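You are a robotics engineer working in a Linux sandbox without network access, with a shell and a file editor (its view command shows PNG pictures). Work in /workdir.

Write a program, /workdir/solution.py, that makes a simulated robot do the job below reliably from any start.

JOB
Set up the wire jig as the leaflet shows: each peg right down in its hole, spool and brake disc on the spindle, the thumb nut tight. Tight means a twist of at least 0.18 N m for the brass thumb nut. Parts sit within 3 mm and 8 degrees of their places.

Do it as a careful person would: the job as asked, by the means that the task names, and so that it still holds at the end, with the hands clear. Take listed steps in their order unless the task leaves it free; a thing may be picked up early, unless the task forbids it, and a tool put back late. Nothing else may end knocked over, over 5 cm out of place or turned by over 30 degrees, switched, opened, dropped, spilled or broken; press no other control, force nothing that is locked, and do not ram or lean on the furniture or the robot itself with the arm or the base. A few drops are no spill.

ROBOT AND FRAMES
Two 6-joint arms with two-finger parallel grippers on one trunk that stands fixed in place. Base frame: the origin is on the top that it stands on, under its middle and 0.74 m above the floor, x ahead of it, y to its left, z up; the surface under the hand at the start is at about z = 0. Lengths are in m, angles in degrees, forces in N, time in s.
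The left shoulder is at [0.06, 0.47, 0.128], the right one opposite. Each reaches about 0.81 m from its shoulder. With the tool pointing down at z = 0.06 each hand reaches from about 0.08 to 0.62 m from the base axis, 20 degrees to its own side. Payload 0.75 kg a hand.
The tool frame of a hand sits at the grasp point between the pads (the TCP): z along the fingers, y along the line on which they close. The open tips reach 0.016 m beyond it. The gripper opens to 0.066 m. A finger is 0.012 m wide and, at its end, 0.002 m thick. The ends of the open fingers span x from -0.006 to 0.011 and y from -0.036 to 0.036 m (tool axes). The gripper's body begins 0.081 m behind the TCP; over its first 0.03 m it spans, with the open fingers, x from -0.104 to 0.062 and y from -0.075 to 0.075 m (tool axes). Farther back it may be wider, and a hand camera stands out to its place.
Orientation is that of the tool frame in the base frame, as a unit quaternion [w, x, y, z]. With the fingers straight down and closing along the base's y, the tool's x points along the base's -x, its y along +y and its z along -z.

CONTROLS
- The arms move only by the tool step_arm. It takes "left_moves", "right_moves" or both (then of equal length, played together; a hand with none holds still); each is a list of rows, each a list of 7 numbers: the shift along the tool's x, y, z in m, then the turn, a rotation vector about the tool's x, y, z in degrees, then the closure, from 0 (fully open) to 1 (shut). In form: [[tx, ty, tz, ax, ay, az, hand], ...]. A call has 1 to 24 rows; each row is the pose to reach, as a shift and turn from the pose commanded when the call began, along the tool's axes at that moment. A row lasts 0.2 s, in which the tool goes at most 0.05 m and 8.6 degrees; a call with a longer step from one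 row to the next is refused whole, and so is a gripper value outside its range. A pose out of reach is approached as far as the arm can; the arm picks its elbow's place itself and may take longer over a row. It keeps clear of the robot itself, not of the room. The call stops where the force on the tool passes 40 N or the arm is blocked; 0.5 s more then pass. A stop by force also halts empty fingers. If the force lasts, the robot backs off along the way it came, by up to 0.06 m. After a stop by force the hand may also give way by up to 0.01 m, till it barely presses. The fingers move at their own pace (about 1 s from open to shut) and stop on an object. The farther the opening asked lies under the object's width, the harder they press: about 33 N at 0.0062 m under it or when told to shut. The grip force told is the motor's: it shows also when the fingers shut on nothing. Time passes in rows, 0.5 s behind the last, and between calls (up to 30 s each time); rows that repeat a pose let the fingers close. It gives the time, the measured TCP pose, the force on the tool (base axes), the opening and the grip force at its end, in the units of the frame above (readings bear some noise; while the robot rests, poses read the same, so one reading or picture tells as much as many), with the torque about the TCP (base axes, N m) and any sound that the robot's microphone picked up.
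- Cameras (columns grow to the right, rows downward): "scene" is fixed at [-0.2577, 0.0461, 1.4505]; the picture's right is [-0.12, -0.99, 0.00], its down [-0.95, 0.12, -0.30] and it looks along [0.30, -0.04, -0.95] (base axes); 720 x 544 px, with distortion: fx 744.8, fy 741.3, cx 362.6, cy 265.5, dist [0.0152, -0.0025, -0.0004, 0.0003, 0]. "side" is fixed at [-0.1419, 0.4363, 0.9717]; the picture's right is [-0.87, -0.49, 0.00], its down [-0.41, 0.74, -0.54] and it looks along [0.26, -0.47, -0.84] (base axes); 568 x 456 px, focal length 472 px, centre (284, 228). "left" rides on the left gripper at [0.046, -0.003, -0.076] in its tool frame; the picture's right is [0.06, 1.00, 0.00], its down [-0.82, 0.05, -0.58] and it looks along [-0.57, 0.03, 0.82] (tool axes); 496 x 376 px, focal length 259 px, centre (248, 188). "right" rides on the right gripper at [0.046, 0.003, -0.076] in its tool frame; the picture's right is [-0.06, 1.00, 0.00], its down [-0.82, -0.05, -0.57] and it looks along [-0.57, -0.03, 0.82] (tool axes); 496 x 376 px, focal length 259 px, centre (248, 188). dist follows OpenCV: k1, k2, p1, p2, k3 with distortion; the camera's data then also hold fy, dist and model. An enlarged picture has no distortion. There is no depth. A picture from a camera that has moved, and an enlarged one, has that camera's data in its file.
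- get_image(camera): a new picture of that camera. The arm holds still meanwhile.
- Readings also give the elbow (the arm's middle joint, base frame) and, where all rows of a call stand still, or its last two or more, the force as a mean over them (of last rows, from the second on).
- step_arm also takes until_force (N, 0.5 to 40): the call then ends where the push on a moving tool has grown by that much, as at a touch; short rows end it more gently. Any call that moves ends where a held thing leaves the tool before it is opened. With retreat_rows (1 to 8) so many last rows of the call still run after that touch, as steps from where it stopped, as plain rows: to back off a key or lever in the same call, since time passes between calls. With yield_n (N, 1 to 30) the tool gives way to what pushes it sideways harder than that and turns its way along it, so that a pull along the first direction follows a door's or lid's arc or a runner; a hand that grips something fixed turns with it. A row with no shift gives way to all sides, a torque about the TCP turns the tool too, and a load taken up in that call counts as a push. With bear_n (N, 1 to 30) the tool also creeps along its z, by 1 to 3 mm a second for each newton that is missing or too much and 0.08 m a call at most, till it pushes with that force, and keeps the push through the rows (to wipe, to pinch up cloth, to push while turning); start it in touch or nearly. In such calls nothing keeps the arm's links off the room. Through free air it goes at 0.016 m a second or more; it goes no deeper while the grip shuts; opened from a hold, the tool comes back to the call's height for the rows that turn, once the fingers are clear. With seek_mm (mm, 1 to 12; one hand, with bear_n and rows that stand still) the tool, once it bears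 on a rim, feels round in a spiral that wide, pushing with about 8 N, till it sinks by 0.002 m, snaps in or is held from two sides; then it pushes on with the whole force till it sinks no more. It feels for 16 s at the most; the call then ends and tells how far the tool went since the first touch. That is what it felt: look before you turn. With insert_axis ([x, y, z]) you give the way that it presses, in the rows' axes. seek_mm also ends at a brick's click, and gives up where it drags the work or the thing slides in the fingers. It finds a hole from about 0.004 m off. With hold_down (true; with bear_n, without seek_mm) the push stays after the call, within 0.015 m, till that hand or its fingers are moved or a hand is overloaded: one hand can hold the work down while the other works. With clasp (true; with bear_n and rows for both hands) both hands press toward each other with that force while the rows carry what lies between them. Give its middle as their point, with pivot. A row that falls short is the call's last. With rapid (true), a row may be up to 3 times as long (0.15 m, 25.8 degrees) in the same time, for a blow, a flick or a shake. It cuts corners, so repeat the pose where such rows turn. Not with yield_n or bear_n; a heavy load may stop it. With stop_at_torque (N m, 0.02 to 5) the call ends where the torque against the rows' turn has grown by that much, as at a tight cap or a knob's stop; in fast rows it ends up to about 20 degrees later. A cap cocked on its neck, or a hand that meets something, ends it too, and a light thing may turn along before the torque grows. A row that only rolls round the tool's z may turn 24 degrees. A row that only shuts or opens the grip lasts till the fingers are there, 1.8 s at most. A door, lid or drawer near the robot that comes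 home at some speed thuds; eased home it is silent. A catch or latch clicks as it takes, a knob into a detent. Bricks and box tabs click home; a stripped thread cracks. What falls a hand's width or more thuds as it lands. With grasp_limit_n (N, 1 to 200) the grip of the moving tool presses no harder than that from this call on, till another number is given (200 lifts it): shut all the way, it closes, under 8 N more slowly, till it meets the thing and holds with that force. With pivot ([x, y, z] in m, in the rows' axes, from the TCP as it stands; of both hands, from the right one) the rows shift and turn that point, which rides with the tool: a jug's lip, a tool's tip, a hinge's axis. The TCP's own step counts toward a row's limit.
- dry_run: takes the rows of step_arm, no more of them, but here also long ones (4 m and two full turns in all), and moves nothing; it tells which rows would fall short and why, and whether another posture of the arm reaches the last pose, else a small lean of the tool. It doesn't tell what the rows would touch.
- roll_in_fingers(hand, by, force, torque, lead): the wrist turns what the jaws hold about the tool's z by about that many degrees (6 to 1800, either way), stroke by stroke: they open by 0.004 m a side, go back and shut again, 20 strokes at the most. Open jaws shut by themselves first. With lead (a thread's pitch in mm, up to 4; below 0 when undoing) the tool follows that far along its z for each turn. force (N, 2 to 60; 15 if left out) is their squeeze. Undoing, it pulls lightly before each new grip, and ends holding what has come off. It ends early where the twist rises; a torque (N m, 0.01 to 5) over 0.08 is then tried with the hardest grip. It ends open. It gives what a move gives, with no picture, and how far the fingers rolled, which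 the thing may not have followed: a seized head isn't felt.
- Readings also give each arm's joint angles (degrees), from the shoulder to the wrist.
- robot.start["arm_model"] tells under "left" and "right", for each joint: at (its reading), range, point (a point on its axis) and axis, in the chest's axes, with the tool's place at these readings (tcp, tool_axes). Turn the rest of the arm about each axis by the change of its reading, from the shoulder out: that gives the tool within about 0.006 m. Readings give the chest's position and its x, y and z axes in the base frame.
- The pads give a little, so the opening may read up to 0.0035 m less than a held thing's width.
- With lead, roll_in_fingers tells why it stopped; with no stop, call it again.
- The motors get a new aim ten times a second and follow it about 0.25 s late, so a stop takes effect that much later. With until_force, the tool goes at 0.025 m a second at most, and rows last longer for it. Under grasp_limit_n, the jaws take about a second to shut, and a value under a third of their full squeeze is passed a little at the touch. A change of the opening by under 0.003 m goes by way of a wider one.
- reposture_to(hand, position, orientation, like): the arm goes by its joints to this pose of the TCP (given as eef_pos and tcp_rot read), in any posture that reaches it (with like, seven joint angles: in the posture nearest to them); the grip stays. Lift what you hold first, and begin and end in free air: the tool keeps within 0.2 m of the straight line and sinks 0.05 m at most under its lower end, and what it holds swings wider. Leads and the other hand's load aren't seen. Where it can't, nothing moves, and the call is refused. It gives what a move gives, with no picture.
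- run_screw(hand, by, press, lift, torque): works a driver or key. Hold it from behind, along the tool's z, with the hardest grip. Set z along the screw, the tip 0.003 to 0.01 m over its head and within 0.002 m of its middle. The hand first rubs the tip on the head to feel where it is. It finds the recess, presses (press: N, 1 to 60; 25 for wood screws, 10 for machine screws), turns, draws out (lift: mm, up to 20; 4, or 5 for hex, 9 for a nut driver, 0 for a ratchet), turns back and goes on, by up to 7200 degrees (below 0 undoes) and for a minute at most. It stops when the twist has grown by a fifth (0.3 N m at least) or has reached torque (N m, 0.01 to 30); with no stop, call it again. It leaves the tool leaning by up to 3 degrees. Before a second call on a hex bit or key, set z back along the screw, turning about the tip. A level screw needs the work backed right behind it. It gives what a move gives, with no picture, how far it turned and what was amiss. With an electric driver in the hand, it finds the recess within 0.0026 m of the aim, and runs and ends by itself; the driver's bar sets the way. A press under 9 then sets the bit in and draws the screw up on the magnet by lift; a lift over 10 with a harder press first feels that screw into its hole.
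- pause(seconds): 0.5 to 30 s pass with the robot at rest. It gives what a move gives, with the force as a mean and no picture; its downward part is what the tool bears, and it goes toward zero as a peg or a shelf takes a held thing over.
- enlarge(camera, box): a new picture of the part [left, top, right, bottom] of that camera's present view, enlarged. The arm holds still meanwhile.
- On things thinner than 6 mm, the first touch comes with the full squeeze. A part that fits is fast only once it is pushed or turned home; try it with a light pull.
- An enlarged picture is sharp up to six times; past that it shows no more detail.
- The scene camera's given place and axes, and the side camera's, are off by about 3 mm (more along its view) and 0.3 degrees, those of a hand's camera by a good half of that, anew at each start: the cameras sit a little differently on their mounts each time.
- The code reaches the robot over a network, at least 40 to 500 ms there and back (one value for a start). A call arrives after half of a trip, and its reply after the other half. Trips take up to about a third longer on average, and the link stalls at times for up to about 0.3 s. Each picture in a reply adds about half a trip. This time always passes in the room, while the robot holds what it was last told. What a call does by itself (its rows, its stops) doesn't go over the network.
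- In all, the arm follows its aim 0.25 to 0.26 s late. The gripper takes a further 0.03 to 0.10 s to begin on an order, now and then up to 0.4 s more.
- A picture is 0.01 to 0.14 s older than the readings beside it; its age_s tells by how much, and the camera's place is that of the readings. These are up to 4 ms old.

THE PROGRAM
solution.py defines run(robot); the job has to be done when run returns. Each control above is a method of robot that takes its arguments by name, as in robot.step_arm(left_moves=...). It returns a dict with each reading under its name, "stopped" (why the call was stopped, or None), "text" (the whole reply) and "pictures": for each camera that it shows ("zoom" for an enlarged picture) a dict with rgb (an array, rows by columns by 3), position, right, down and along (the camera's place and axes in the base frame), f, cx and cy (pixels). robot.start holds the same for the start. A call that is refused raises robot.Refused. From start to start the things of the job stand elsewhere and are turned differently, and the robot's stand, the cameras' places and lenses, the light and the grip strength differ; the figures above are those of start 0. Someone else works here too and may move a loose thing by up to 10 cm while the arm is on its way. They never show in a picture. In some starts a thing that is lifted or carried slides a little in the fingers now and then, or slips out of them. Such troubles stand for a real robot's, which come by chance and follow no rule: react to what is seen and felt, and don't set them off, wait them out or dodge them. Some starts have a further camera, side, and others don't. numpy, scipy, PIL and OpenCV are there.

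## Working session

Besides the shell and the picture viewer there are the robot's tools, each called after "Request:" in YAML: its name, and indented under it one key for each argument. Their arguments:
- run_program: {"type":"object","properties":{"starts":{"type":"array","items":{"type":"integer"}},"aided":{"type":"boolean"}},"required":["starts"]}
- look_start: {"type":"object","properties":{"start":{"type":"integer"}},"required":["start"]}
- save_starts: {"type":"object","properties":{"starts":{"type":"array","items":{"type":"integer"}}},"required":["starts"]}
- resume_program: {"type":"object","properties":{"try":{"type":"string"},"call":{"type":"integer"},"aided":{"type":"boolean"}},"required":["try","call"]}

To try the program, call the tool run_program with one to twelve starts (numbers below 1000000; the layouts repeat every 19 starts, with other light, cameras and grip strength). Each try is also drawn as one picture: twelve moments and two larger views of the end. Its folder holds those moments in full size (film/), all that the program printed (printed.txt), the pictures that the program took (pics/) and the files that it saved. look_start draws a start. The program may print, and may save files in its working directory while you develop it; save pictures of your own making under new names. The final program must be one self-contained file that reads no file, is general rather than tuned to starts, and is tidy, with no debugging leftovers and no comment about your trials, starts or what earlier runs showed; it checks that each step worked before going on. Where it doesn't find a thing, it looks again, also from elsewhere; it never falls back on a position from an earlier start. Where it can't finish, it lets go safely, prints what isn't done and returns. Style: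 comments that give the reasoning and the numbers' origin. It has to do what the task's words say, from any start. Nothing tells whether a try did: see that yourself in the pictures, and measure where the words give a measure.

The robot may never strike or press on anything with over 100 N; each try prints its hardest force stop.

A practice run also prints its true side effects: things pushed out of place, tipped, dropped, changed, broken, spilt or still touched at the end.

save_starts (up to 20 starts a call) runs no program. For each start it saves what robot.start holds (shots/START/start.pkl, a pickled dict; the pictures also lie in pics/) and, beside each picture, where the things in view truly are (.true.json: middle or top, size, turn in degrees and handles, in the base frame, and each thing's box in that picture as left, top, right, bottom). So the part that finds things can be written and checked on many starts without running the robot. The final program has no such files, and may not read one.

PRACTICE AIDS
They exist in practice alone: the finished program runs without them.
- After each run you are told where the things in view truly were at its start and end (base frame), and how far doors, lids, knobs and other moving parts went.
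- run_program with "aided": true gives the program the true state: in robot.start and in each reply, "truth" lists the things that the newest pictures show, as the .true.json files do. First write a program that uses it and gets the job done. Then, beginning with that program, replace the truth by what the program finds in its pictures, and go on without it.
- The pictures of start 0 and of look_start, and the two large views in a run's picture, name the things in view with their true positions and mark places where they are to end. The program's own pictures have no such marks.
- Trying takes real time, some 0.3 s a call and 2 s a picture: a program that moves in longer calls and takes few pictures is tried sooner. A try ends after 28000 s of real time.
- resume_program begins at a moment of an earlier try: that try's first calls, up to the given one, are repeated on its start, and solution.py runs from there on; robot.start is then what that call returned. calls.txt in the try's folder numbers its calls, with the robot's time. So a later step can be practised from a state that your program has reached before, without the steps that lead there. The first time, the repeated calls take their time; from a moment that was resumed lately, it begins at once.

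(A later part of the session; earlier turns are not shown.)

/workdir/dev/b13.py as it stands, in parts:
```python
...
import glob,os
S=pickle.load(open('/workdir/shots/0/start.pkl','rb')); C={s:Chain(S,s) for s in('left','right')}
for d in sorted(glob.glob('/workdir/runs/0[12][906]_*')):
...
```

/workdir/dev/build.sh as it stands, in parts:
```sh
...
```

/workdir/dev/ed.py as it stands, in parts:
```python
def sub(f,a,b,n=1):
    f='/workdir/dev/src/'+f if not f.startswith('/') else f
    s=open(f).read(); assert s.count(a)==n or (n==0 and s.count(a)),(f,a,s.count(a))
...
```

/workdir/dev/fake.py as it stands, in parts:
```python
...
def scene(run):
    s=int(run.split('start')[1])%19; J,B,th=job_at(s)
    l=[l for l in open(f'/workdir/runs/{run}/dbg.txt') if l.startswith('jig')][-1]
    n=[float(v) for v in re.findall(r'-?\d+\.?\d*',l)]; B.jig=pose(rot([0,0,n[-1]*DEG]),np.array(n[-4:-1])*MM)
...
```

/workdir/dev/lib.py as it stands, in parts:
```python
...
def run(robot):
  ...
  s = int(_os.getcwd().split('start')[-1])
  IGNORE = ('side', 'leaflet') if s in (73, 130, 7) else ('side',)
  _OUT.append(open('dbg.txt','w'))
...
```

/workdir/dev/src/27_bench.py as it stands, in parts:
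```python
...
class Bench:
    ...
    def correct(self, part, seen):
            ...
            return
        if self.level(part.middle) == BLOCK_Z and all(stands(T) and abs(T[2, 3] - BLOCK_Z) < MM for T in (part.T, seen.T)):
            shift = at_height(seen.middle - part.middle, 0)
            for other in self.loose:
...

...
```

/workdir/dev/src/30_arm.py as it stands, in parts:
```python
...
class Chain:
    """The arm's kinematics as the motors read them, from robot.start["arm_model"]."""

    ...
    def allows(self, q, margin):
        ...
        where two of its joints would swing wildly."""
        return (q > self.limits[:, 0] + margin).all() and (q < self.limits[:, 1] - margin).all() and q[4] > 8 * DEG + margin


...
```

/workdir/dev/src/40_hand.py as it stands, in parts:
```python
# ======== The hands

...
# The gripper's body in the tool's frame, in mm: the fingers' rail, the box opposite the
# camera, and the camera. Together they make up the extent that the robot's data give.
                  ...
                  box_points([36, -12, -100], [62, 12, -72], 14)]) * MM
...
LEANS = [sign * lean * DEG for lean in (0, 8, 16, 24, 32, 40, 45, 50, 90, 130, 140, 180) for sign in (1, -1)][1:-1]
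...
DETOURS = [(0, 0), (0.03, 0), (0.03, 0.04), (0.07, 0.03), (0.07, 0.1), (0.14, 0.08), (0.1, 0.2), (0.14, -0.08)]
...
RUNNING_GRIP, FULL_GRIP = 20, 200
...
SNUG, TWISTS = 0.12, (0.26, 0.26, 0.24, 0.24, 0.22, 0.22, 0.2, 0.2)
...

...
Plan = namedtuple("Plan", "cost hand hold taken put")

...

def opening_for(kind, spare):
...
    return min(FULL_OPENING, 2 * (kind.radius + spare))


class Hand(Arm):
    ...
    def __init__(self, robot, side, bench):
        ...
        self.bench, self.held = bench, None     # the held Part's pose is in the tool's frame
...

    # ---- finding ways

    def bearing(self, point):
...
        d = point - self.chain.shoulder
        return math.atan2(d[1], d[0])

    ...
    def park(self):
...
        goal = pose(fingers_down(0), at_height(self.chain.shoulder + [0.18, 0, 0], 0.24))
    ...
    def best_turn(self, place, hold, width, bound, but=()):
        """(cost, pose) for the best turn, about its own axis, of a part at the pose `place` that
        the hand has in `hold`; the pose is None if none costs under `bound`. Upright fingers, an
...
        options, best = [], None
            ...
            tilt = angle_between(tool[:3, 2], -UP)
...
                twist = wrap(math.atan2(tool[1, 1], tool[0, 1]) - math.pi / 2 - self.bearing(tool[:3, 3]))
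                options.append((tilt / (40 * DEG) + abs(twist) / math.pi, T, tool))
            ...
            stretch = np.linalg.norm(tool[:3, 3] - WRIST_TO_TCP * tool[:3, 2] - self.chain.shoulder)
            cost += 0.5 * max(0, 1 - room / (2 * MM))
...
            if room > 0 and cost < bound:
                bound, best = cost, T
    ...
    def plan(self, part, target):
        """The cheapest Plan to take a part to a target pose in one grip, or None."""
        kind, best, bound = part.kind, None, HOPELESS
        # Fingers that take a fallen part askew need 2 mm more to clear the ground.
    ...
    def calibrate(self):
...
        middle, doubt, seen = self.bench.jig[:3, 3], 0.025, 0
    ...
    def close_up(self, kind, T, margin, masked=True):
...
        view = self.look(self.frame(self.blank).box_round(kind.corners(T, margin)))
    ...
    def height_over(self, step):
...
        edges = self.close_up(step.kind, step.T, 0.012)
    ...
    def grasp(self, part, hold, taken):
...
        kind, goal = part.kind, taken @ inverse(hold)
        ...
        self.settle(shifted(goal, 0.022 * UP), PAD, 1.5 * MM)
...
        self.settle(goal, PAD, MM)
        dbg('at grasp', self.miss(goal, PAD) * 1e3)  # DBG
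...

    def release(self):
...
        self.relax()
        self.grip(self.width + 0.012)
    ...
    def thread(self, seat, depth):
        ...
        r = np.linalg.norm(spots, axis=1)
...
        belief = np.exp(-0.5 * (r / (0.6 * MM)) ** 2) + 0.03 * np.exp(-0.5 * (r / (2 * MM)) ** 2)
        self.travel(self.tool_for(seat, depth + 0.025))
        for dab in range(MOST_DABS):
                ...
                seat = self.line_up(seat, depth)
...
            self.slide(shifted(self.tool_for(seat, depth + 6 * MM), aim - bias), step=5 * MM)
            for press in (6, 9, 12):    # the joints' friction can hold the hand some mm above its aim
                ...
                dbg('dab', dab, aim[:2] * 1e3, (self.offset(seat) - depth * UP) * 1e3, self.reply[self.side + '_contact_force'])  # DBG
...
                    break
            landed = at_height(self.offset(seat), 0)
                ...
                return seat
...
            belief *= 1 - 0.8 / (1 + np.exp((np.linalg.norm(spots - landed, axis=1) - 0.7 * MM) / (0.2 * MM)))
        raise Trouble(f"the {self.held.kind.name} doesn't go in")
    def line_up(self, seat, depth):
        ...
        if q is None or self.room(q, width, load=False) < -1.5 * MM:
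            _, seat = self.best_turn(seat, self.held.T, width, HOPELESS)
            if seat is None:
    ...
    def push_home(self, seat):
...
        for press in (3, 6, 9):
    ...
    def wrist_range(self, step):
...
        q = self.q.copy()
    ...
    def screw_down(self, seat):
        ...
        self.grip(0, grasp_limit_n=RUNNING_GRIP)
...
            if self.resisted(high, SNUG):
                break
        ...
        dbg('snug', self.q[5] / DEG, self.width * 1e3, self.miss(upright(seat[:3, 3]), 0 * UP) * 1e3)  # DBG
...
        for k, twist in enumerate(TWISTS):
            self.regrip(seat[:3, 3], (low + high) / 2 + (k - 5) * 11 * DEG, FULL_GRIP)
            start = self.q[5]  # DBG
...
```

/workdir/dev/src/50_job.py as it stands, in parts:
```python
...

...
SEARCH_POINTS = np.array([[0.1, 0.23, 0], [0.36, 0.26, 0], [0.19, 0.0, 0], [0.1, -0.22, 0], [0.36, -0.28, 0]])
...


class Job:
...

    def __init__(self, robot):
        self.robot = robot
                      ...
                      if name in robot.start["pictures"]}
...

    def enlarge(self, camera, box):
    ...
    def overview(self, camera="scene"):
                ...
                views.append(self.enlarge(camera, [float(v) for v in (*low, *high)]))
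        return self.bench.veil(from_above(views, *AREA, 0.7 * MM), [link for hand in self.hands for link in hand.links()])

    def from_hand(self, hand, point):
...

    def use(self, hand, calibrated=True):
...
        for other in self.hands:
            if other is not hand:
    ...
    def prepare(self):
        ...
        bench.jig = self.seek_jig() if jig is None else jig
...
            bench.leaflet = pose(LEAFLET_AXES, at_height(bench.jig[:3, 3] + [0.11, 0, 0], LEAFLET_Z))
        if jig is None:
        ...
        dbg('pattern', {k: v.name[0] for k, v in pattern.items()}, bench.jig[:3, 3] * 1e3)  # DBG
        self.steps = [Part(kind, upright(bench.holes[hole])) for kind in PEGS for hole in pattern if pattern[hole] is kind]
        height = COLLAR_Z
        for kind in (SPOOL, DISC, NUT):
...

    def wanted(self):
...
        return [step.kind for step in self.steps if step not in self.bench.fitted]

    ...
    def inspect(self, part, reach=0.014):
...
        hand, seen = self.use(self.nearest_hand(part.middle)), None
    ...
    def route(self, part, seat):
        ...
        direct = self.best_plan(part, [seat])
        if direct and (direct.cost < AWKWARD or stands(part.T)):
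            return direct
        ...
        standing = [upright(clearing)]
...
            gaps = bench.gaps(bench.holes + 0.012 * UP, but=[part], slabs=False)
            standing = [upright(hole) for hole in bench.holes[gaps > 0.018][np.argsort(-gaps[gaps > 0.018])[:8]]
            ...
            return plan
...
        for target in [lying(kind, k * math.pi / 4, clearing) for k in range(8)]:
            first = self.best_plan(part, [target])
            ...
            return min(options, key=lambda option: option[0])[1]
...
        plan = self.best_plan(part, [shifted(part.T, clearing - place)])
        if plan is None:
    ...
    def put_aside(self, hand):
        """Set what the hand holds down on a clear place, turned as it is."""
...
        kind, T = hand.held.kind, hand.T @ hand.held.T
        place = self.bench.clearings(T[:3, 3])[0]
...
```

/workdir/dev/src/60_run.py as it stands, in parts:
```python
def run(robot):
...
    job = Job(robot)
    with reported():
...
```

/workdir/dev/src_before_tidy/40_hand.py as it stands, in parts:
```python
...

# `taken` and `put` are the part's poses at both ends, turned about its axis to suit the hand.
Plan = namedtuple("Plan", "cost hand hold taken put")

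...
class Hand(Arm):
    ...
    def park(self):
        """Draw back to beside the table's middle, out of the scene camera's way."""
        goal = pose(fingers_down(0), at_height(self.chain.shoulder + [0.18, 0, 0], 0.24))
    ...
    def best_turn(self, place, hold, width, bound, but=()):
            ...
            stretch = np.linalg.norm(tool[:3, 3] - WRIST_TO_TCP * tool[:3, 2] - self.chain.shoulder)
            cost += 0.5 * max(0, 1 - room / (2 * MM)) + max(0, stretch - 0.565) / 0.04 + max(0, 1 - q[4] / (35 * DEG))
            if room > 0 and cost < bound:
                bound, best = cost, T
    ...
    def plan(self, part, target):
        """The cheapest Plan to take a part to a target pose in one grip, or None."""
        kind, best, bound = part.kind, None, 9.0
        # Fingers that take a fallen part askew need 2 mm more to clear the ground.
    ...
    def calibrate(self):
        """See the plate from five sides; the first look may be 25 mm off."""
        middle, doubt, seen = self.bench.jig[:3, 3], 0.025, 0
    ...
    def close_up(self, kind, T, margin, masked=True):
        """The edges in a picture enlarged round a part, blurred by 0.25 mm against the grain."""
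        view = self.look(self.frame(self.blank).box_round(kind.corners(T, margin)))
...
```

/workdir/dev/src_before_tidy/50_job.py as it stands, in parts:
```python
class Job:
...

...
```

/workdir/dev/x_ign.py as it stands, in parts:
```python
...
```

```bash
cd /workdir/dev; python3 - <<'E'
from ed import *
def head(f,title,text=''):
    p='/workdir/dev/src/'+f; s=open(p).read()
    open(p,'w').write('# '+'='*8+' '+title+'\n\n'+text+s)
head('40_hand.py','The hands','''PAD = np.array([0.0025, 0.0, 0.012])    # the middle of the pads' last 8 mm, in the tool's frame
HOVER = 0.05                            # at this height a held peg's pin clears the other pegs
ELBOW_R, LINK_R = 0.065, 0.045          # half the width of the elbow and the forearm, and 1 cm
''')
sub('40_hand.py','''LEANS = [sign * lean * DEG for lean in (0, 8, 16, 24, 32, 40, 45, 50, 90, 130, 140, 180) for sign in (1, -1)][1:-1]
DETOURS = [(0, 0), (0.03, 0), (0.03, 0.04), (0.07, 0.03), (0.07, 0.1), (0.14, 0.08), (0.1, 0.2), (0.14, -0.08)]


''','''# Angles between the fingers and a part's axis. Small ones add reach, large ones suit fallen parts.
LEANS = [sign * lean * DEG for lean in (0, 8, 16, 24, 32, 40, 45, 50, 90, 130, 140, 180) for sign in (1, -1)][1:-1]
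# How far a way is raised, and drawn in towards the shoulder; the shortest first.
DETOURS = [(0, 0), (0.03, 0), (0.03, 0.04), (0.07, 0.03), (0.07, 0.1), (0.14, 0.08), (0.1, 0.2), (0.14, -0.08)]
MOST_DABS = 48                          # enough to cover 4 mm round the aim
SUNK = 3.5 * MM                         # more than chamfers and the arm's give account for
WIDE = 0.052                            # 12 mm a side round the nut, while the wrist turns back
# Grips in N; 200 lifts the limit. A light grip lets the nut find its own line on the thread.
RUNNING_GRIP, FULL_GRIP = 20, 200
# Twists in N m. The nut is snug when the twist grows by SNUG. Tight is 0.18, so 0.26 is asked
# for; a weak grip slips before that, and then less is asked, but never under 0.2.
SNUG, TWISTS = 0.12, (0.26, 0.26, 0.24, 0.24, 0.22, 0.22, 0.2, 0.2)
# A plan's cost is 0 for upright fingers at easy reach, and grows by about 1 for each drawback.
AWKWARD, HOPELESS = 3.6, 9.0

''')
sub('40_hand.py','''# `taken` and `put` are the part's poses at both ends, turned about its axis to suit the hand.
''','''# `hold` is the part's pose in the tool's frame; `taken` and `put` are its poses at both ends,
# turned about its axis to suit the hand.
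''')
sub('40_hand.py','part.kind, None, 9.0','part.kind, None, HOPELESS')
sub('40_hand.py','self.held.T, width, 9.0)','self.held.T, width, HOPELESS)')
sub('50_job.py','direct.cost < 3.6','direct.cost < AWKWARD')
sub('40_hand.py','sunk > 3.5 * MM','sunk > SUNK',2)
sub('40_hand.py','''def opening_for(kind, spare):
''','''def opening_for(kind, spare):
    """The opening that leaves `spare` on each side of a part."""
''')
sub('40_hand.py','''        self.doubted = np.zeros(3)
''','''        self.doubted = np.zeros(3)              # where a part last failed to show just before its grasp
''')
sub('40_hand.py','''    def bearing(self, point):
''','''    def bearing(self, point):
        """The level direction from the shoulder to a point."""
''')
sub('40_hand.py','''        """Draw back to beside the table's middle, out of the scene camera's way."""''','''        """Draw back to ahead of the arm's own foot, out of the scene camera's and the other arm's way."""''')
sub('40_hand.py','''            if tilt < 52 * DEG and abs(tool[2, 1]) < 0.1:
''','''            if tilt < 52 * DEG and abs(tool[2, 1]) < 0.1:   # lower, the body meets the table; the jaws shut level
''')
sub('40_hand.py','''            cost += 0.5 * max(0, 1 - room / (2 * MM)) + max(0, stretch - 0.565) / 0.04 + max(0, 1 - q[4] / (35 * DEG))
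''','''            cost += 0.5 * max(0, 1 - room / (2 * MM))
            cost += max(0, stretch - 0.565) / 0.04      # in its last 3 cm of reach the arm is soft and inexact
            cost += max(0, 1 - q[4] / (35 * DEG))       # and so is a wrist whose axes nearly line up
''')
sub('40_hand.py','''Upright fingers, a
        straight wrist, room round the hand and an arm that isn't stretched out are cheap."""''','''Upright fingers, an
        untwisted wrist and room round the hand are cheap."""''')
sub('40_hand.py','''        """See the plate from five sides; the first look may be 25 mm off."""''','''        """See the plate from five sides. At the first look, 6 degrees make 25 mm on the plate."""''')
sub('40_hand.py','''        """The edges in a picture enlarged round a part, blurred by 0.25 mm against the grain."""''','''        """The edges in a picture enlarged round a part, blurred by 0.25 mm against the grain. A held
        part shows so close to the fingers that these are then not `masked`."""''')
sub('40_hand.py','''        """How far above its seat the part shows, or None if it isn't there."""''','''        """How far above its seat the part shows, or None if it isn't there. It is fitted once as
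        seated and once as raised by 1 to 11 mm, a pin's length."""''')
sub('40_hand.py','''        """Shut the fingers on a part, as planned for it at the pose `taken`."""''','''        """Shut the fingers on a part, as planned for it at the pose `taken`. Someone may have
        moved it, so it is looked at once more from 22 mm up, where the tips just clear it."""''')
sub('40_hand.py','''        self.slide(goal, step=5 * MM, until_force=18)
''','''        self.slide(goal, step=5 * MM, until_force=18)       # the joints' friction alone reads up to 15 N
''')
sub('40_hand.py','''    def release(self):
''','''    def release(self):
        """Open by 6 mm a side, which stays clear of the next peg, and rise."""
''')
sub('40_hand.py','''        belief = np.exp(-0.5 * (r / (0.6 * MM)) ** 2) + 0.03 * np.exp(-0.5 * (r / (2 * MM)) ** 2)
''','''        # The cameras place the hole to 0.6 mm as a rule, and now and then to 2 mm.
        belief = np.exp(-0.5 * (r / (0.6 * MM)) ** 2) + 0.03 * np.exp(-0.5 * (r / (2 * MM)) ** 2)
''')
sub('40_hand.py','''            aim = spots[cv2.GaussianBlur(belief.reshape(41, 41), (0, 0), 2.5).argmax()]
''','''            aim = spots[cv2.GaussianBlur(belief.reshape(41, 41), (0, 0), 2.5).argmax()]     # 2.5 spots are 0.6 mm
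''')
sub('40_hand.py','''                if sunk > SUNK or self.reply[self.side + "_contact_force"][2] > (7 if sunk < 1.5 * MM else 12):
''','''                # Free, the force reads up to 4 N. A part on a chamfer gets a harder push than one on the flat.
                if sunk > SUNK or self.reply[self.side + "_contact_force"][2] > (7 if sunk < 1.5 * MM else 12):
''')
sub('40_hand.py','''            bias += 0.25 * (landed - aim)
''','''            bias += 0.25 * (landed - aim)       # a steady miss is averaged out over about four dabs
''')
sub('40_hand.py','''        """Lower a part that has entered till it rests; True if it is then seen to be down."""''','''        """Lower a part that has entered till it rests; True if it is then seen to be down. The
        arm pushes with 3 to 4 N for each mm that it is aimed beyond the seat."""''')
sub('40_hand.py','''        """How far the wrist can turn that way with open fingers."""''','''        """How far the wrist can turn that way with open fingers, 20 degrees short of its limit."""''')
sub('40_hand.py','''        for _ in range(math.ceil(2.5 * THREAD_RUN / run)):
''','''        for _ in range(math.ceil(2.5 * THREAD_RUN / run)):      # the first strokes may not take the thread
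''')
sub('40_hand.py','''        for k, twist in enumerate(TWISTS):
''','''        # The nut has 12 flats, and the pads hold best at a corner: each stroke begins 11 degrees
        # farther on. It is short and slow, so that it ends soon after the twist is reached.
        for k, twist in enumerate(TWISTS):
''')

head('50_job.py','The job','''AREA = np.array([[-0.10, -0.60], [0.68, 0.60]])     # as much of the table as the hands reach
# A hand's camera takes in 0.4 m square; aimed at these points it covers the table between the arms.
SEARCH_POINTS = np.array([[0.1, 0.23, 0], [0.36, 0.26, 0], [0.19, 0.0, 0], [0.1, -0.22, 0], [0.36, -0.28, 0]])
DOWN = 0.002        # a part is down if seen within this; 3 mm are allowed, and the sight is good to 1


''')
sub('50_job.py','''class Job:
    def''','''class Job:
    """Both hands and the bench that they share. One hand works at a time; the other is parked."""

    def''')
sub('50_job.py',' and name not in IGNORE}','}')
sub('50_job.py','''        self.steps, self.misses = [], 0     # the steps are Parts at their seats, in the leaflet's order
''','''        self.steps = []     # Parts at their seats, in the leaflet's order
        self.misses = 0     # close looks in a row that didn't find their part
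''')
sub('50_job.py','''    def use(self, hand, calibrated=True):
''','''    def use(self, hand, calibrated=True):
        """The hand, ready for work: the other one is parked, and its own errors are learnt."""
''')
sub('50_job.py','''        if bench.leaflet is None:       # till it is found, it is taken to stand right behind the jig
''','''        if bench.leaflet is None:       # till it is found, the hands keep clear of all that is behind the jig
''')
sub('50_job.py','''    def wanted(self):
''','''    def wanted(self):
        """The kind of each part that is still to be fitted."""
''')
sub('50_job.py','''        """Look at a listed part from close by, and correct or drop its entry."""''','''        """Look at a listed part from close by, and correct or drop its entry. The far view that
        listed it may be off by 1 cm and more."""''')
sub('50_job.py','''        if kind in PEGS:
            gaps =''','''        if kind in PEGS:        # a hole with 18 mm free round it takes the widest peg
            gaps =''')
sub('50_job.py','''        options = []
        for target''','''        options = []            # laid down in another direction, it may be taken from a better side
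        for target''')
sub('50_job.py','''        place = at_height(part.middle, bench.level(part.middle))
''','''        place = at_height(part.middle, bench.level(part.middle))       # at the last, just out into the open
''')
sub('50_job.py','''        """Set what the hand holds down on a clear place, turned as it is."""
        hand.rise(0.065)
''','''        """Set what the hand holds down on a clear place, turned as it is."""
        hand.rise(0.065)        # enough to come off the spindle
''')
sub('60_run.py','''def run(robot):
''','''def run(robot):
    """Do the job, leave the hands empty and clear, and say what, if anything, isn't done."""
''')
E
cat > final.sh <<'E'
#!/bin/bash
# the delivered file: the sources without the logging lines
cd /workdir/dev
python3 - <<'P'
import glob
s='\n\n'.join(''.join(l for l in open(f) if not l.rstrip().endswith('# DBG')).strip('\n')+'\n' for f in sorted(glob.glob('src/*.py')))
open('/workdir/solution.py','w').write(s); open('final.py','w').write(s)
P
E
chmod +x final.sh; sed -i "s/  IGNORE = ('side', 'leaflet') if s in (73, 130, 7) else ('side',)/  IGNORE = ('leaflet',) if s in (73, 130, 7, 15, 12, 8) else (); robot.start['pictures'].pop('side', None)/" x_ign.py
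./final.sh; wc final.py; grep -n "dbg\|TAG\|LOG\|IGNORE\|COL\b\|NODES" final.py; awk 'length>120{print FNR": "length}' final.py; python3 - <<'E'
import ast,builtins,symtable
s=open('/workdir/dev/final.py').read(); t=ast.parse(s)
import importlib.util,sys
sp=importlib.util.spec_from_file_location('f','/workdir/dev/final.py'); m=importlib.util.module_from_spec(sp); sp.loader.exec_module(m)
def walk(tb):
    for sy in tb.get_symbols():
        if sy.is_global() and sy.is_referenced() and not hasattr(m,sy.get_name()) and not hasattr(builtins,sy.get_name()): print('UNDEFINED',tb.get_name(),sy.get_name())
    for c in tb.get_children(): walk(c)
walk(symtable.symtable(s,'f','exec'))
import re
names=[n for n in vars(m) if not n.startswith('__')]+[f.name for c in t.body if isinstance(c,ast.ClassDef) for f in c.body if isinstance(f,ast.FunctionDef)]
print('unused',[n for n in names if len(re.findall(r'\b'+n+r'\b',s))<2])
for f in ast.walk(t):
    if isinstance(f,ast.FunctionDef):
        st={n.id for n in ast.walk(f) if isinstance(n,ast.Name) and isinstance(n.ctx,ast.Store)}|{a.arg for a in f.args.args}; ld={n.id for n in ast.walk(f) if isinstance(n,ast.Name) and isinstance(n.ctx,ast.Load)}
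        if st-ld-{'_','self'}: print(f.name,st-ld-{'_','self'})
E
```

```text
 1886 12867 94657 final.py
834: 123
938: 124
1575: 122
1663: 123
UNDEFINED top j
UNDEFINED top i
UNDEFINED top lean
UNDEFINED top sign
unused []
outline {'eye'}
```

```bash
cd /workdir/dev; for n in 834 938 1575 1663; do sed -n ${n}p final.py; done; python3 - <<'E'
from ed import *
sub('27_bench.py','''        if self.level(part.middle) == BLOCK_Z and all(stands(T) and abs(T[2, 3] - BLOCK_Z) < MM for T in (part.T, seen.T)):
''','''        sunk = all(stands(T) and abs(T[2, 3] - BLOCK_Z) < MM for T in (part.T, seen.T))
        if sunk and self.level(part.middle) == BLOCK_Z:
''')
sub('30_arm.py','''        return (q > self.limits[:, 0] + margin).all() and (q < self.limits[:, 1] - margin).all() and q[4] > 8 * DEG + margin
''','''        return min(*(q - self.limits[:, 0]), *(self.limits[:, 1] - q), q[4] - 8 * DEG) > margin
''')
sub('50_job.py','''        return self.bench.veil(from_above(views, *AREA, 0.7 * MM), [link for hand in self.hands for link in hand.links()])
''','''        arms = [link for hand in self.hands for link in hand.links()]
        return self.bench.veil(from_above(views, *AREA, 0.7 * MM), arms)
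''')
sub('50_job.py','''        self.steps = [Part(kind, upright(bench.holes[hole])) for kind in PEGS for hole in pattern if pattern[hole] is kind]
''','''        # The leaflet's order: black, red and white pegs, then what is stacked on the spindle.
        self.steps = [Part(kind, upright(bench.holes[hole]))
                      for kind in PEGS for hole in pattern if pattern[hole] is kind]
''')
import pickle; print(pickle.load(open('/workdir/shots/0/start.pkl','rb'))['arm_model']['left']['range'])
E
./final.sh; awk 'length>120{print FNR": "length}' final.py; ./build.sh x_ign.py; python3 b9.py 026_start225 020_start193; python3 b14.py 026_start225
```

```text
        if self.level(part.middle) == BLOCK_Z and all(stands(T) and abs(T[2, 3] - BLOCK_Z) < MM for T in (part.T, seen.T)):
        return (q > self.limits[:, 0] + margin).all() and (q < self.limits[:, 1] - margin).all() and q[4] > 8 * DEG + margin
        return self.bench.veil(from_above(views, *AREA, 0.7 * MM), [link for hand in self.hands for link in hand.links()])
        self.steps = [Part(kind, upright(bench.holes[hole])) for kind in PEGS for hole in pattern if pattern[hole] is kind]
[[-175.0, 175.0], [-104.0, 70.0], [0.0, 0.0], [2.0, 178.0], [-175.0, 175.0], [-105.0, 126.0], [-175.0, 175.0]]
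026_start225 l0.0/-0 l0.0/-0 l0.0/-0 l0.2/-0 l0.1/-0 l0.0/-0 l0.0/-0 l0.0/-0 l0.1/-0 r0.0/-0 r2.3/-16 r0.1/-0
020_start193 l0.0/-0 l0.5/8 l0.0/-0 l0.7/8 l0.0/-0 l0.2/-0 l0.0/-0 l0.1/-0 l0.1/-0 r0.0/-0 r0.4/-0 r0.0/-0
026_start225 1:86 1:93 1:93 1:108 1:110 1:112 1:82 1:84 1:84 1:92 1:95 1:96 1:104 1:104 1:107 1:88 1:93 1:87 1:97 1:101 1:107 1:96 1:96 1:102 1:85 1:88 1:96
```

Request:
run_program:
  starts: [7,15,12,8,35]

```text
start 7: the program ran to its end; ended at 716 s after 552 calls; force stops 0; side effects: none; picture: runs/028_start7/film.png
truly, at the start (base frame, m): large black peg middle [0.287, 0.302, 0.025], turned -96.0 degrees; large black peg middle [0.327, 0.198, 0.025], turned -96.0 degrees; medium red peg middle [0.232, 0.257, 0.025], turned -96.0 degrees; medium red peg middle [0.337, 0.297, 0.025], turned -96.0 degrees; medium red peg middle [0.277, 0.202, 0.025], turned -96.0 degrees; small white peg middle [0.237, 0.307, 0.025], turned -96.0 degrees; small white peg middle [0.332, 0.247, 0.025], turned -96.0 degrees; small white peg middle [0.227, 0.207, 0.025], turned -96.0 degrees; small white peg middle [0.282, 0.252, 0.025], turned -96.0 degrees; jig wire spool middle [0.067, -0.308, 0.013], turned -156.0 degrees; brake disc middle [0.35, -0.297, 0.005], turned 87.0 degrees; brass thumb nut middle [0.222, -0.239, 0.007], turned 116.0 degrees; brass wire spool middle [0.48, -0.495, 0.013], turned -90.0 degrees; copper wire spool middle [0.51, -0.415, 0.013], turned -90.0 degrees; peg block middle [0.282, 0.252, 0.011], turned -96.0 degrees; stepped side panel middle [0.305, -0.873, 0.106], turned -90.0 degrees
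truly, at the end (base frame, m): large black peg middle [0.207, 0.067, 0.03], turned -140.0 degrees; large black peg middle [0.207, 0.003, 0.03], turned -125.0 degrees; medium red peg middle [0.111, 0.035, 0.03], turned -137.0 degrees; medium red peg middle [0.175, -0.029, 0.03], turned -141.0 degrees; medium red peg middle [0.175, 0.099, 0.03], turned -122.0 degrees; small white peg middle [0.239, 0.035, 0.03], turned -125.0 degrees; small white peg middle [0.143, 0.067, 0.03], turned -125.0 degrees; small white peg middle [0.175, 0.035, 0.03], turned -111.0 degrees; small white peg middle [0.143, 0.003, 0.03], turned -126.0 degrees; jig wire spool middle [0.175, -0.093, 0.031], turned -133.0 degrees; brake disc middle [0.175, -0.093, 0.049], turned 132.0 degrees; brass thumb nut middle [0.175, -0.093, 0.061], turned 105.0 degrees; peg block middle [0.282, 0.252, 0.011], turned -95.0 degrees; brass wire spool middle [0.48, -0.495, 0.013], turned -90.0 degrees; copper wire spool middle [0.51, -0.415, 0.013], turned -90.0 degrees; black earring card middle [0.171, -0.843, 0.039], turned -90.0 degrees
All parts are seen in their places, and the thumb nut is tight.

start 15: the program ran to its end; ended at 683 s after 518 calls; force stops 0; side effects: none; picture: runs/028_start15/film.png
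truly, at the start (base frame, m): large black peg middle [0.405, 0.35, 0.025], turned -74.0 degrees; large black peg middle [0.481, 0.268, 0.025], turned -74.0 degrees; medium red peg middle [0.371, 0.288, 0.025], turned -74.0 degrees; medium red peg middle [0.453, 0.364, 0.025], turned -74.0 degrees; medium red peg middle [0.433, 0.254, 0.025], turned -74.0 degrees; small white peg middle [0.357, 0.336, 0.025], turned -74.0 degrees; small white peg middle [0.467, 0.316, 0.025], turned -74.0 degrees; small white peg middle [0.385, 0.24, 0.025], turned -74.0 degrees; small white peg middle [0.419, 0.302, 0.025], turned -74.0 degrees; jig wire spool middle [0.274, -0.169, 0.013], turned -24.0 degrees; brake disc middle [0.449, -0.131, 0.005], turned -94.0 degrees; brass thumb nut middle [0.474, -0.333, 0.007], turned 38.0 degrees; brass wire spool middle [0.63, -0.445, 0.013], turned -90.0 degrees; peg block middle [0.419, 0.302, 0.011], turned -74.0 degrees; copper wire spool middle [0.66, -0.365, 0.013], turned -90.0 degrees; panel block middle [0.455, -0.85, 0.009], turned -90.0 degrees
truly, at the end (base frame, m): large black peg middle [0.357, 0.053, 0.03], turned -119.0 degrees; large black peg middle [0.357, 0.117, 0.03], turned -74.0 degrees; medium red peg middle [0.325, 0.021, 0.03], turned -104.0 degrees; medium red peg middle [0.325, 0.149, 0.03], turned -104.0 degrees; medium red peg middle [0.261, 0.085, 0.03], turned -104.0 degrees; small white peg middle [0.293, 0.117, 0.03], turned -104.0 degrees; small white peg middle [0.389, 0.085, 0.03], turned -103.0 degrees; small white peg middle [0.293, 0.053, 0.03], turned -104.0 degrees; small white peg middle [0.325, 0.085, 0.03], turned -105.0 degrees; jig wire spool middle [0.325, -0.043, 0.031], turned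 -24.0 degrees; brake disc middle [0.325, -0.043, 0.049], turned -79.0 degrees; brass thumb nut middle [0.325, -0.043, 0.061], turned 58.0 degrees; peg block middle [0.418, 0.301, 0.011], turned -74.0 degrees
All parts are seen in their places, and the thumb nut is tight.

start 12: the program ran to its end; ended at 698 s after 541 calls; force stops 0; side effects: none; picture: runs/028_start12/film.png
truly, at the start (base frame, m): large black peg middle [0.327, 0.226, 0.025], turned -96.0 degrees; large black peg middle [0.366, 0.121, 0.025], turned -96.0 degrees; medium red peg middle [0.272, 0.182, 0.025], turned -96.0 degrees; medium red peg middle [0.376, 0.221, 0.025], turned -96.0 degrees; medium red peg middle [0.316, 0.127, 0.025], turned -96.0 degrees; small white peg middle [0.277, 0.232, 0.025], turned -96.0 degrees; small white peg middle [0.371, 0.171, 0.025], turned -96.0 degrees; small white peg middle [0.266, 0.132, 0.025], turned -96.0 degrees; small white peg middle [0.321, 0.176, 0.025], turned -96.0 degrees; jig wire spool middle [0.173, -0.315, 0.013], turned -64.0 degrees; brake disc middle [0.268, -0.317, 0.005], turned 180.0 degrees; brass thumb nut middle [0.281, -0.251, 0.007], turned -94.0 degrees; leaflet middle [0.487, -0.147, 0.133], turned -84.0 degrees; peg block middle [0.321, 0.176, 0.011], turned -96.0 degrees
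truly, at the end (base frame, m): large black peg middle [0.257, 0.017, 0.03], turned -112.0 degrees; large black peg middle [0.257, -0.047, 0.03], turned -97.0 degrees; medium red peg middle [0.161, -0.015, 0.03], turned -126.0 degrees; medium red peg middle [0.225, -0.079, 0.03], turned -141.0 degrees; medium red peg middle [0.225, 0.049, 0.03], turned -111.0 degrees; small white peg middle [0.193, -0.047, 0.03], turned -126.0 degrees; small white peg middle [0.225, -0.015, 0.03], turned -141.0 degrees; small white peg middle [0.289, -0.015, 0.03], turned -93.0 degrees; small white peg middle [0.193, 0.017, 0.03], turned -126.0 degrees; jig wire spool middle [0.225, -0.143, 0.031], turned -48.0 degrees; brake disc middle [0.225, -0.143, 0.049], turned -150.0 degrees; brass thumb nut middle [0.225, -0.143, 0.061], turned -98.0 degrees; peg block middle [0.321, 0.176, 0.011], turned -97.0 degrees; brass wire spool middle [0.53, -0.545, 0.013], turned -90.0 degrees; copper wire spool middle [0.56, -0.465, 0.013], turned -90.0 degrees; leaflet middle [0.487, -0.147, 0.133], turned -84.0 degrees
All parts are seen in their places, and the thumb nut is tight.

start 8: the program ran to its end; ended at 814 s after 521 calls; force stops 0; side effects: none; picture: runs/028_start8/film.png
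truly, at the start (base frame, m): large black peg middle [0.308, 0.343, 0.025], turned -118.0 degrees; large black peg middle [0.306, 0.231, 0.025], turned -118.0 degrees; medium red peg middle [0.241, 0.322, 0.025], turned -118.0 degrees; medium red peg middle [0.353, 0.319, 0.025], turned -118.0 degrees; medium red peg middle [0.262, 0.254, 0.025], turned -118.0 degrees; small white peg middle [0.264, 0.366, 0.025], turned -118.0 degrees; small white peg middle [0.329, 0.275, 0.025], turned -118.0 degrees; small white peg middle [0.217, 0.278, 0.025], turned -118.0 degrees; small white peg middle [0.285, 0.299, 0.025], turned -118.0 degrees; jig wire spool middle [0.345, -0.213, 0.013], turned -112.0 degrees; brake disc middle [0.439, -0.269, 0.005], turned -95.0 degrees; brass thumb nut middle [0.431, -0.332, 0.007], turned 69.0 degrees; brass wire spool middle [0.63, -0.495, 0.013], turned -90.0 degrees; peg block middle [0.285, 0.299, 0.011], turned -118.0 degrees; copper wire spool middle [0.66, -0.415, 0.013], turned -90.0 degrees; black earring card middle [0.321, -0.843, 0.039], turned -90.0 degrees
truly, at the end (base frame, m): large black peg middle [0.357, 0.067, 0.03], turned -148.0 degrees; large black peg middle [0.357, 0.003, 0.03], turned -139.0 degrees; medium red peg middle [0.325, 0.099, 0.03], turned -133.0 degrees; medium red peg middle [0.325, -0.029, 0.03], turned -148.0 degrees; medium red peg middle [0.261, 0.035, 0.03], turned -139.0 degrees; small white peg middle [0.293, 0.003, 0.03], turned -146.0 degrees; small white peg middle [0.389, 0.035, 0.03], turned -148.0 degrees; small white peg middle [0.325, 0.035, 0.03], turned -133.0 degrees; small white peg middle [0.293, 0.067, 0.03], turned -133.0 degrees; jig wire spool middle [0.326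, -0.093, 0.031], turned -113.0 degrees; brake disc middle [0.325, -0.093, 0.049], turned -48.0 degrees; brass thumb nut middle [0.325, -0.093, 0.061], turned 93.0 degrees; peg block middle [0.284, 0.297, 0.011], turned -118.0 degrees; white earring card middle [0.241, -0.843, 0.039], turned -90.0 degrees; brown earring card middle [0.281, -0.843, 0.039], turned -90.0 degrees; black earring card middle [0.321, -0.843, 0.039], turned -90.0 degrees
All parts are seen in their places, and the thumb nut is tight.

start 35: the program ran to its end; ended at 764 s after 521 calls; force stops 0; side effects: none; picture: runs/028_start35/film.png
truly, at the start (base frame, m): large black peg middle [0.12, 0.26, 0.025], turned -102.0 degrees; large black peg middle [0.149, 0.152, 0.025], turned -102.0 degrees; medium red peg middle [0.061, 0.221, 0.025], turned -102.0 degrees; medium red peg middle [0.169, 0.25, 0.025], turned -102.0 degrees; medium red peg middle [0.1, 0.162, 0.025], turned -102.0 degrees; small white peg middle [0.071, 0.27, 0.025], turned -102.0 degrees; small white peg middle [0.159, 0.201, 0.025], turned -102.0 degrees; small white peg middle [0.051, 0.172, 0.025], turned -102.0 degrees; small white peg middle [0.11, 0.211, 0.025], turned -102.0 degrees; jig wire spool middle [0.113, -0.245, 0.013], turned -93.0 degrees; brake disc middle [0.344, -0.333, 0.005], turned 61.0 degrees; brass thumb nut middle [0.042, -0.303, 0.007], turned -139.0 degrees; brass wire spool middle [0.48, -0.545, 0.013], turned -90.0 degrees; copper wire spool middle [0.51, -0.465, 0.013], turned -90.0 degrees; leaflet middle [0.388, -0.078, 0.133], turned -89.0 degrees
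truly, at the end (base frame, m): large black peg middle [0.207, -0.047, 0.03], turned -102.0 degrees; large black peg middle [0.207, 0.017, 0.03], turned -101.0 degrees; medium red peg middle [0.111, -0.015, 0.03], turned -102.0 degrees; medium red peg middle [0.175, -0.079, 0.03], turned -117.0 degrees; medium red peg middle [0.175, 0.049, 0.03], turned -87.0 degrees; small white peg middle [0.143, -0.047, 0.03], turned -86.0 degrees; small white peg middle [0.175, -0.015, 0.03], turned -101.0 degrees; small white peg middle [0.239, -0.015, 0.03], turned -86.0 degrees; small white peg middle [0.143, 0.017, 0.03], turned -101.0 degrees; jig wire spool middle [0.175, -0.143, 0.031], turned -101.0 degrees; brake disc middle [0.176, -0.143, 0.049], turned -90.0 degrees; brass thumb nut middle [0.175, -0.143, 0.061], turned 173.0 degrees; brass wire spool middle [0.48, -0.545, 0.013], turned -90.0 degrees; copper wire spool middle [0.51, -0.465, 0.013], turned -90.0 degrees; peg block middle [0.11, 0.211, 0.011], turned -101.0 degrees; leaflet middle [0.388, -0.078, 0.133], turned -89.0 degrees
All parts are seen in their places, and the thumb nut is tight.
```

```bash
cd /workdir/dev; python3 - <<'E'
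from ed import *
sub('40_hand.py','20 degrees short of its limit','15 degrees short of its limit')
import glob,re,numpy as np
for d in sorted(glob.glob('/workdir/runs/02[0678]_*')+glob.glob('/workdir/runs/019_*')):
    big=[]; dabs=0
    for l in open(d+'/dbg.txt'):
        if l.startswith('hold'):
            n=[float(v) for v in re.findall(r'-?\d+\.\d*',l)]
            if np.linalg.norm(n[1:4])>2.8 or n[0]<.4: big.append(n[:5])
        if l.startswith('dab'): dabs=max(dabs,int(l.split()[1]))
    if big or dabs>7: print(d[-12:],'dabs',dabs,big[:4])
E
sed -i 's/^SEED=0/SEED=1/' x_drop.py; ./build.sh x_drop.py; python3 -c "import lib"
```

```text
020_start194 dabs 1 [[0.38, 0.27, -0.1, -0.78, 0.16], [0.61, 1.26, 0.12, -2.76, 0.27]]
020_start196 dabs 0 [[0.56, 0.35, -0.07, -2.98, 0.5]]
020_start200 dabs 2 [[0.39, 0.09, 0.04, -0.02, 0.52]]
020_start204 dabs 0 [[0.49, 0.41, 0.13, 5.99, 1.05]]
020_start205 dabs 5 [[0.58, 5.0, 0.01, -0.1, 13.24]]
026_start220 dabs 1 [[0.53, -3.65, 0.14, 1.19, -5.65]]
026_start222 dabs 0 [[0.73, 1.2, -0.1, 3.95, 16.44]]
026_start231 dabs 1 [[0.61, 3.1, 0.23, 0.38, -48.86]]
/026_start57 dabs 1 [[0.54, -3.32, 0.03, 0.31, -5.52]]
/027_start35 dabs 1 [[0.45, -2.83, 0.04, 1.09, -3.85]]
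/027_start38 dabs 2 [[0.48, -0.1, 0.39, -3.06, 0.75]]
/027_start73 dabs 0 [[0.44, -3.14, 0.0, 1.1, -5.21]]
/027_start90 dabs 2 [[0.64, 0.73, 0.33, 3.6, 3.04]]
/028_start12 dabs 1 [[0.53, -2.89, 0.08, -0.01, -4.35], [0.42, -0.44, 0.27, 5.73, 7.53], [0.51, 0.18, -0.15, -5.79, -0.7]]
/028_start35 dabs 0 [[0.4, -3.59, -0.01, 0.74, -6.56]]
```

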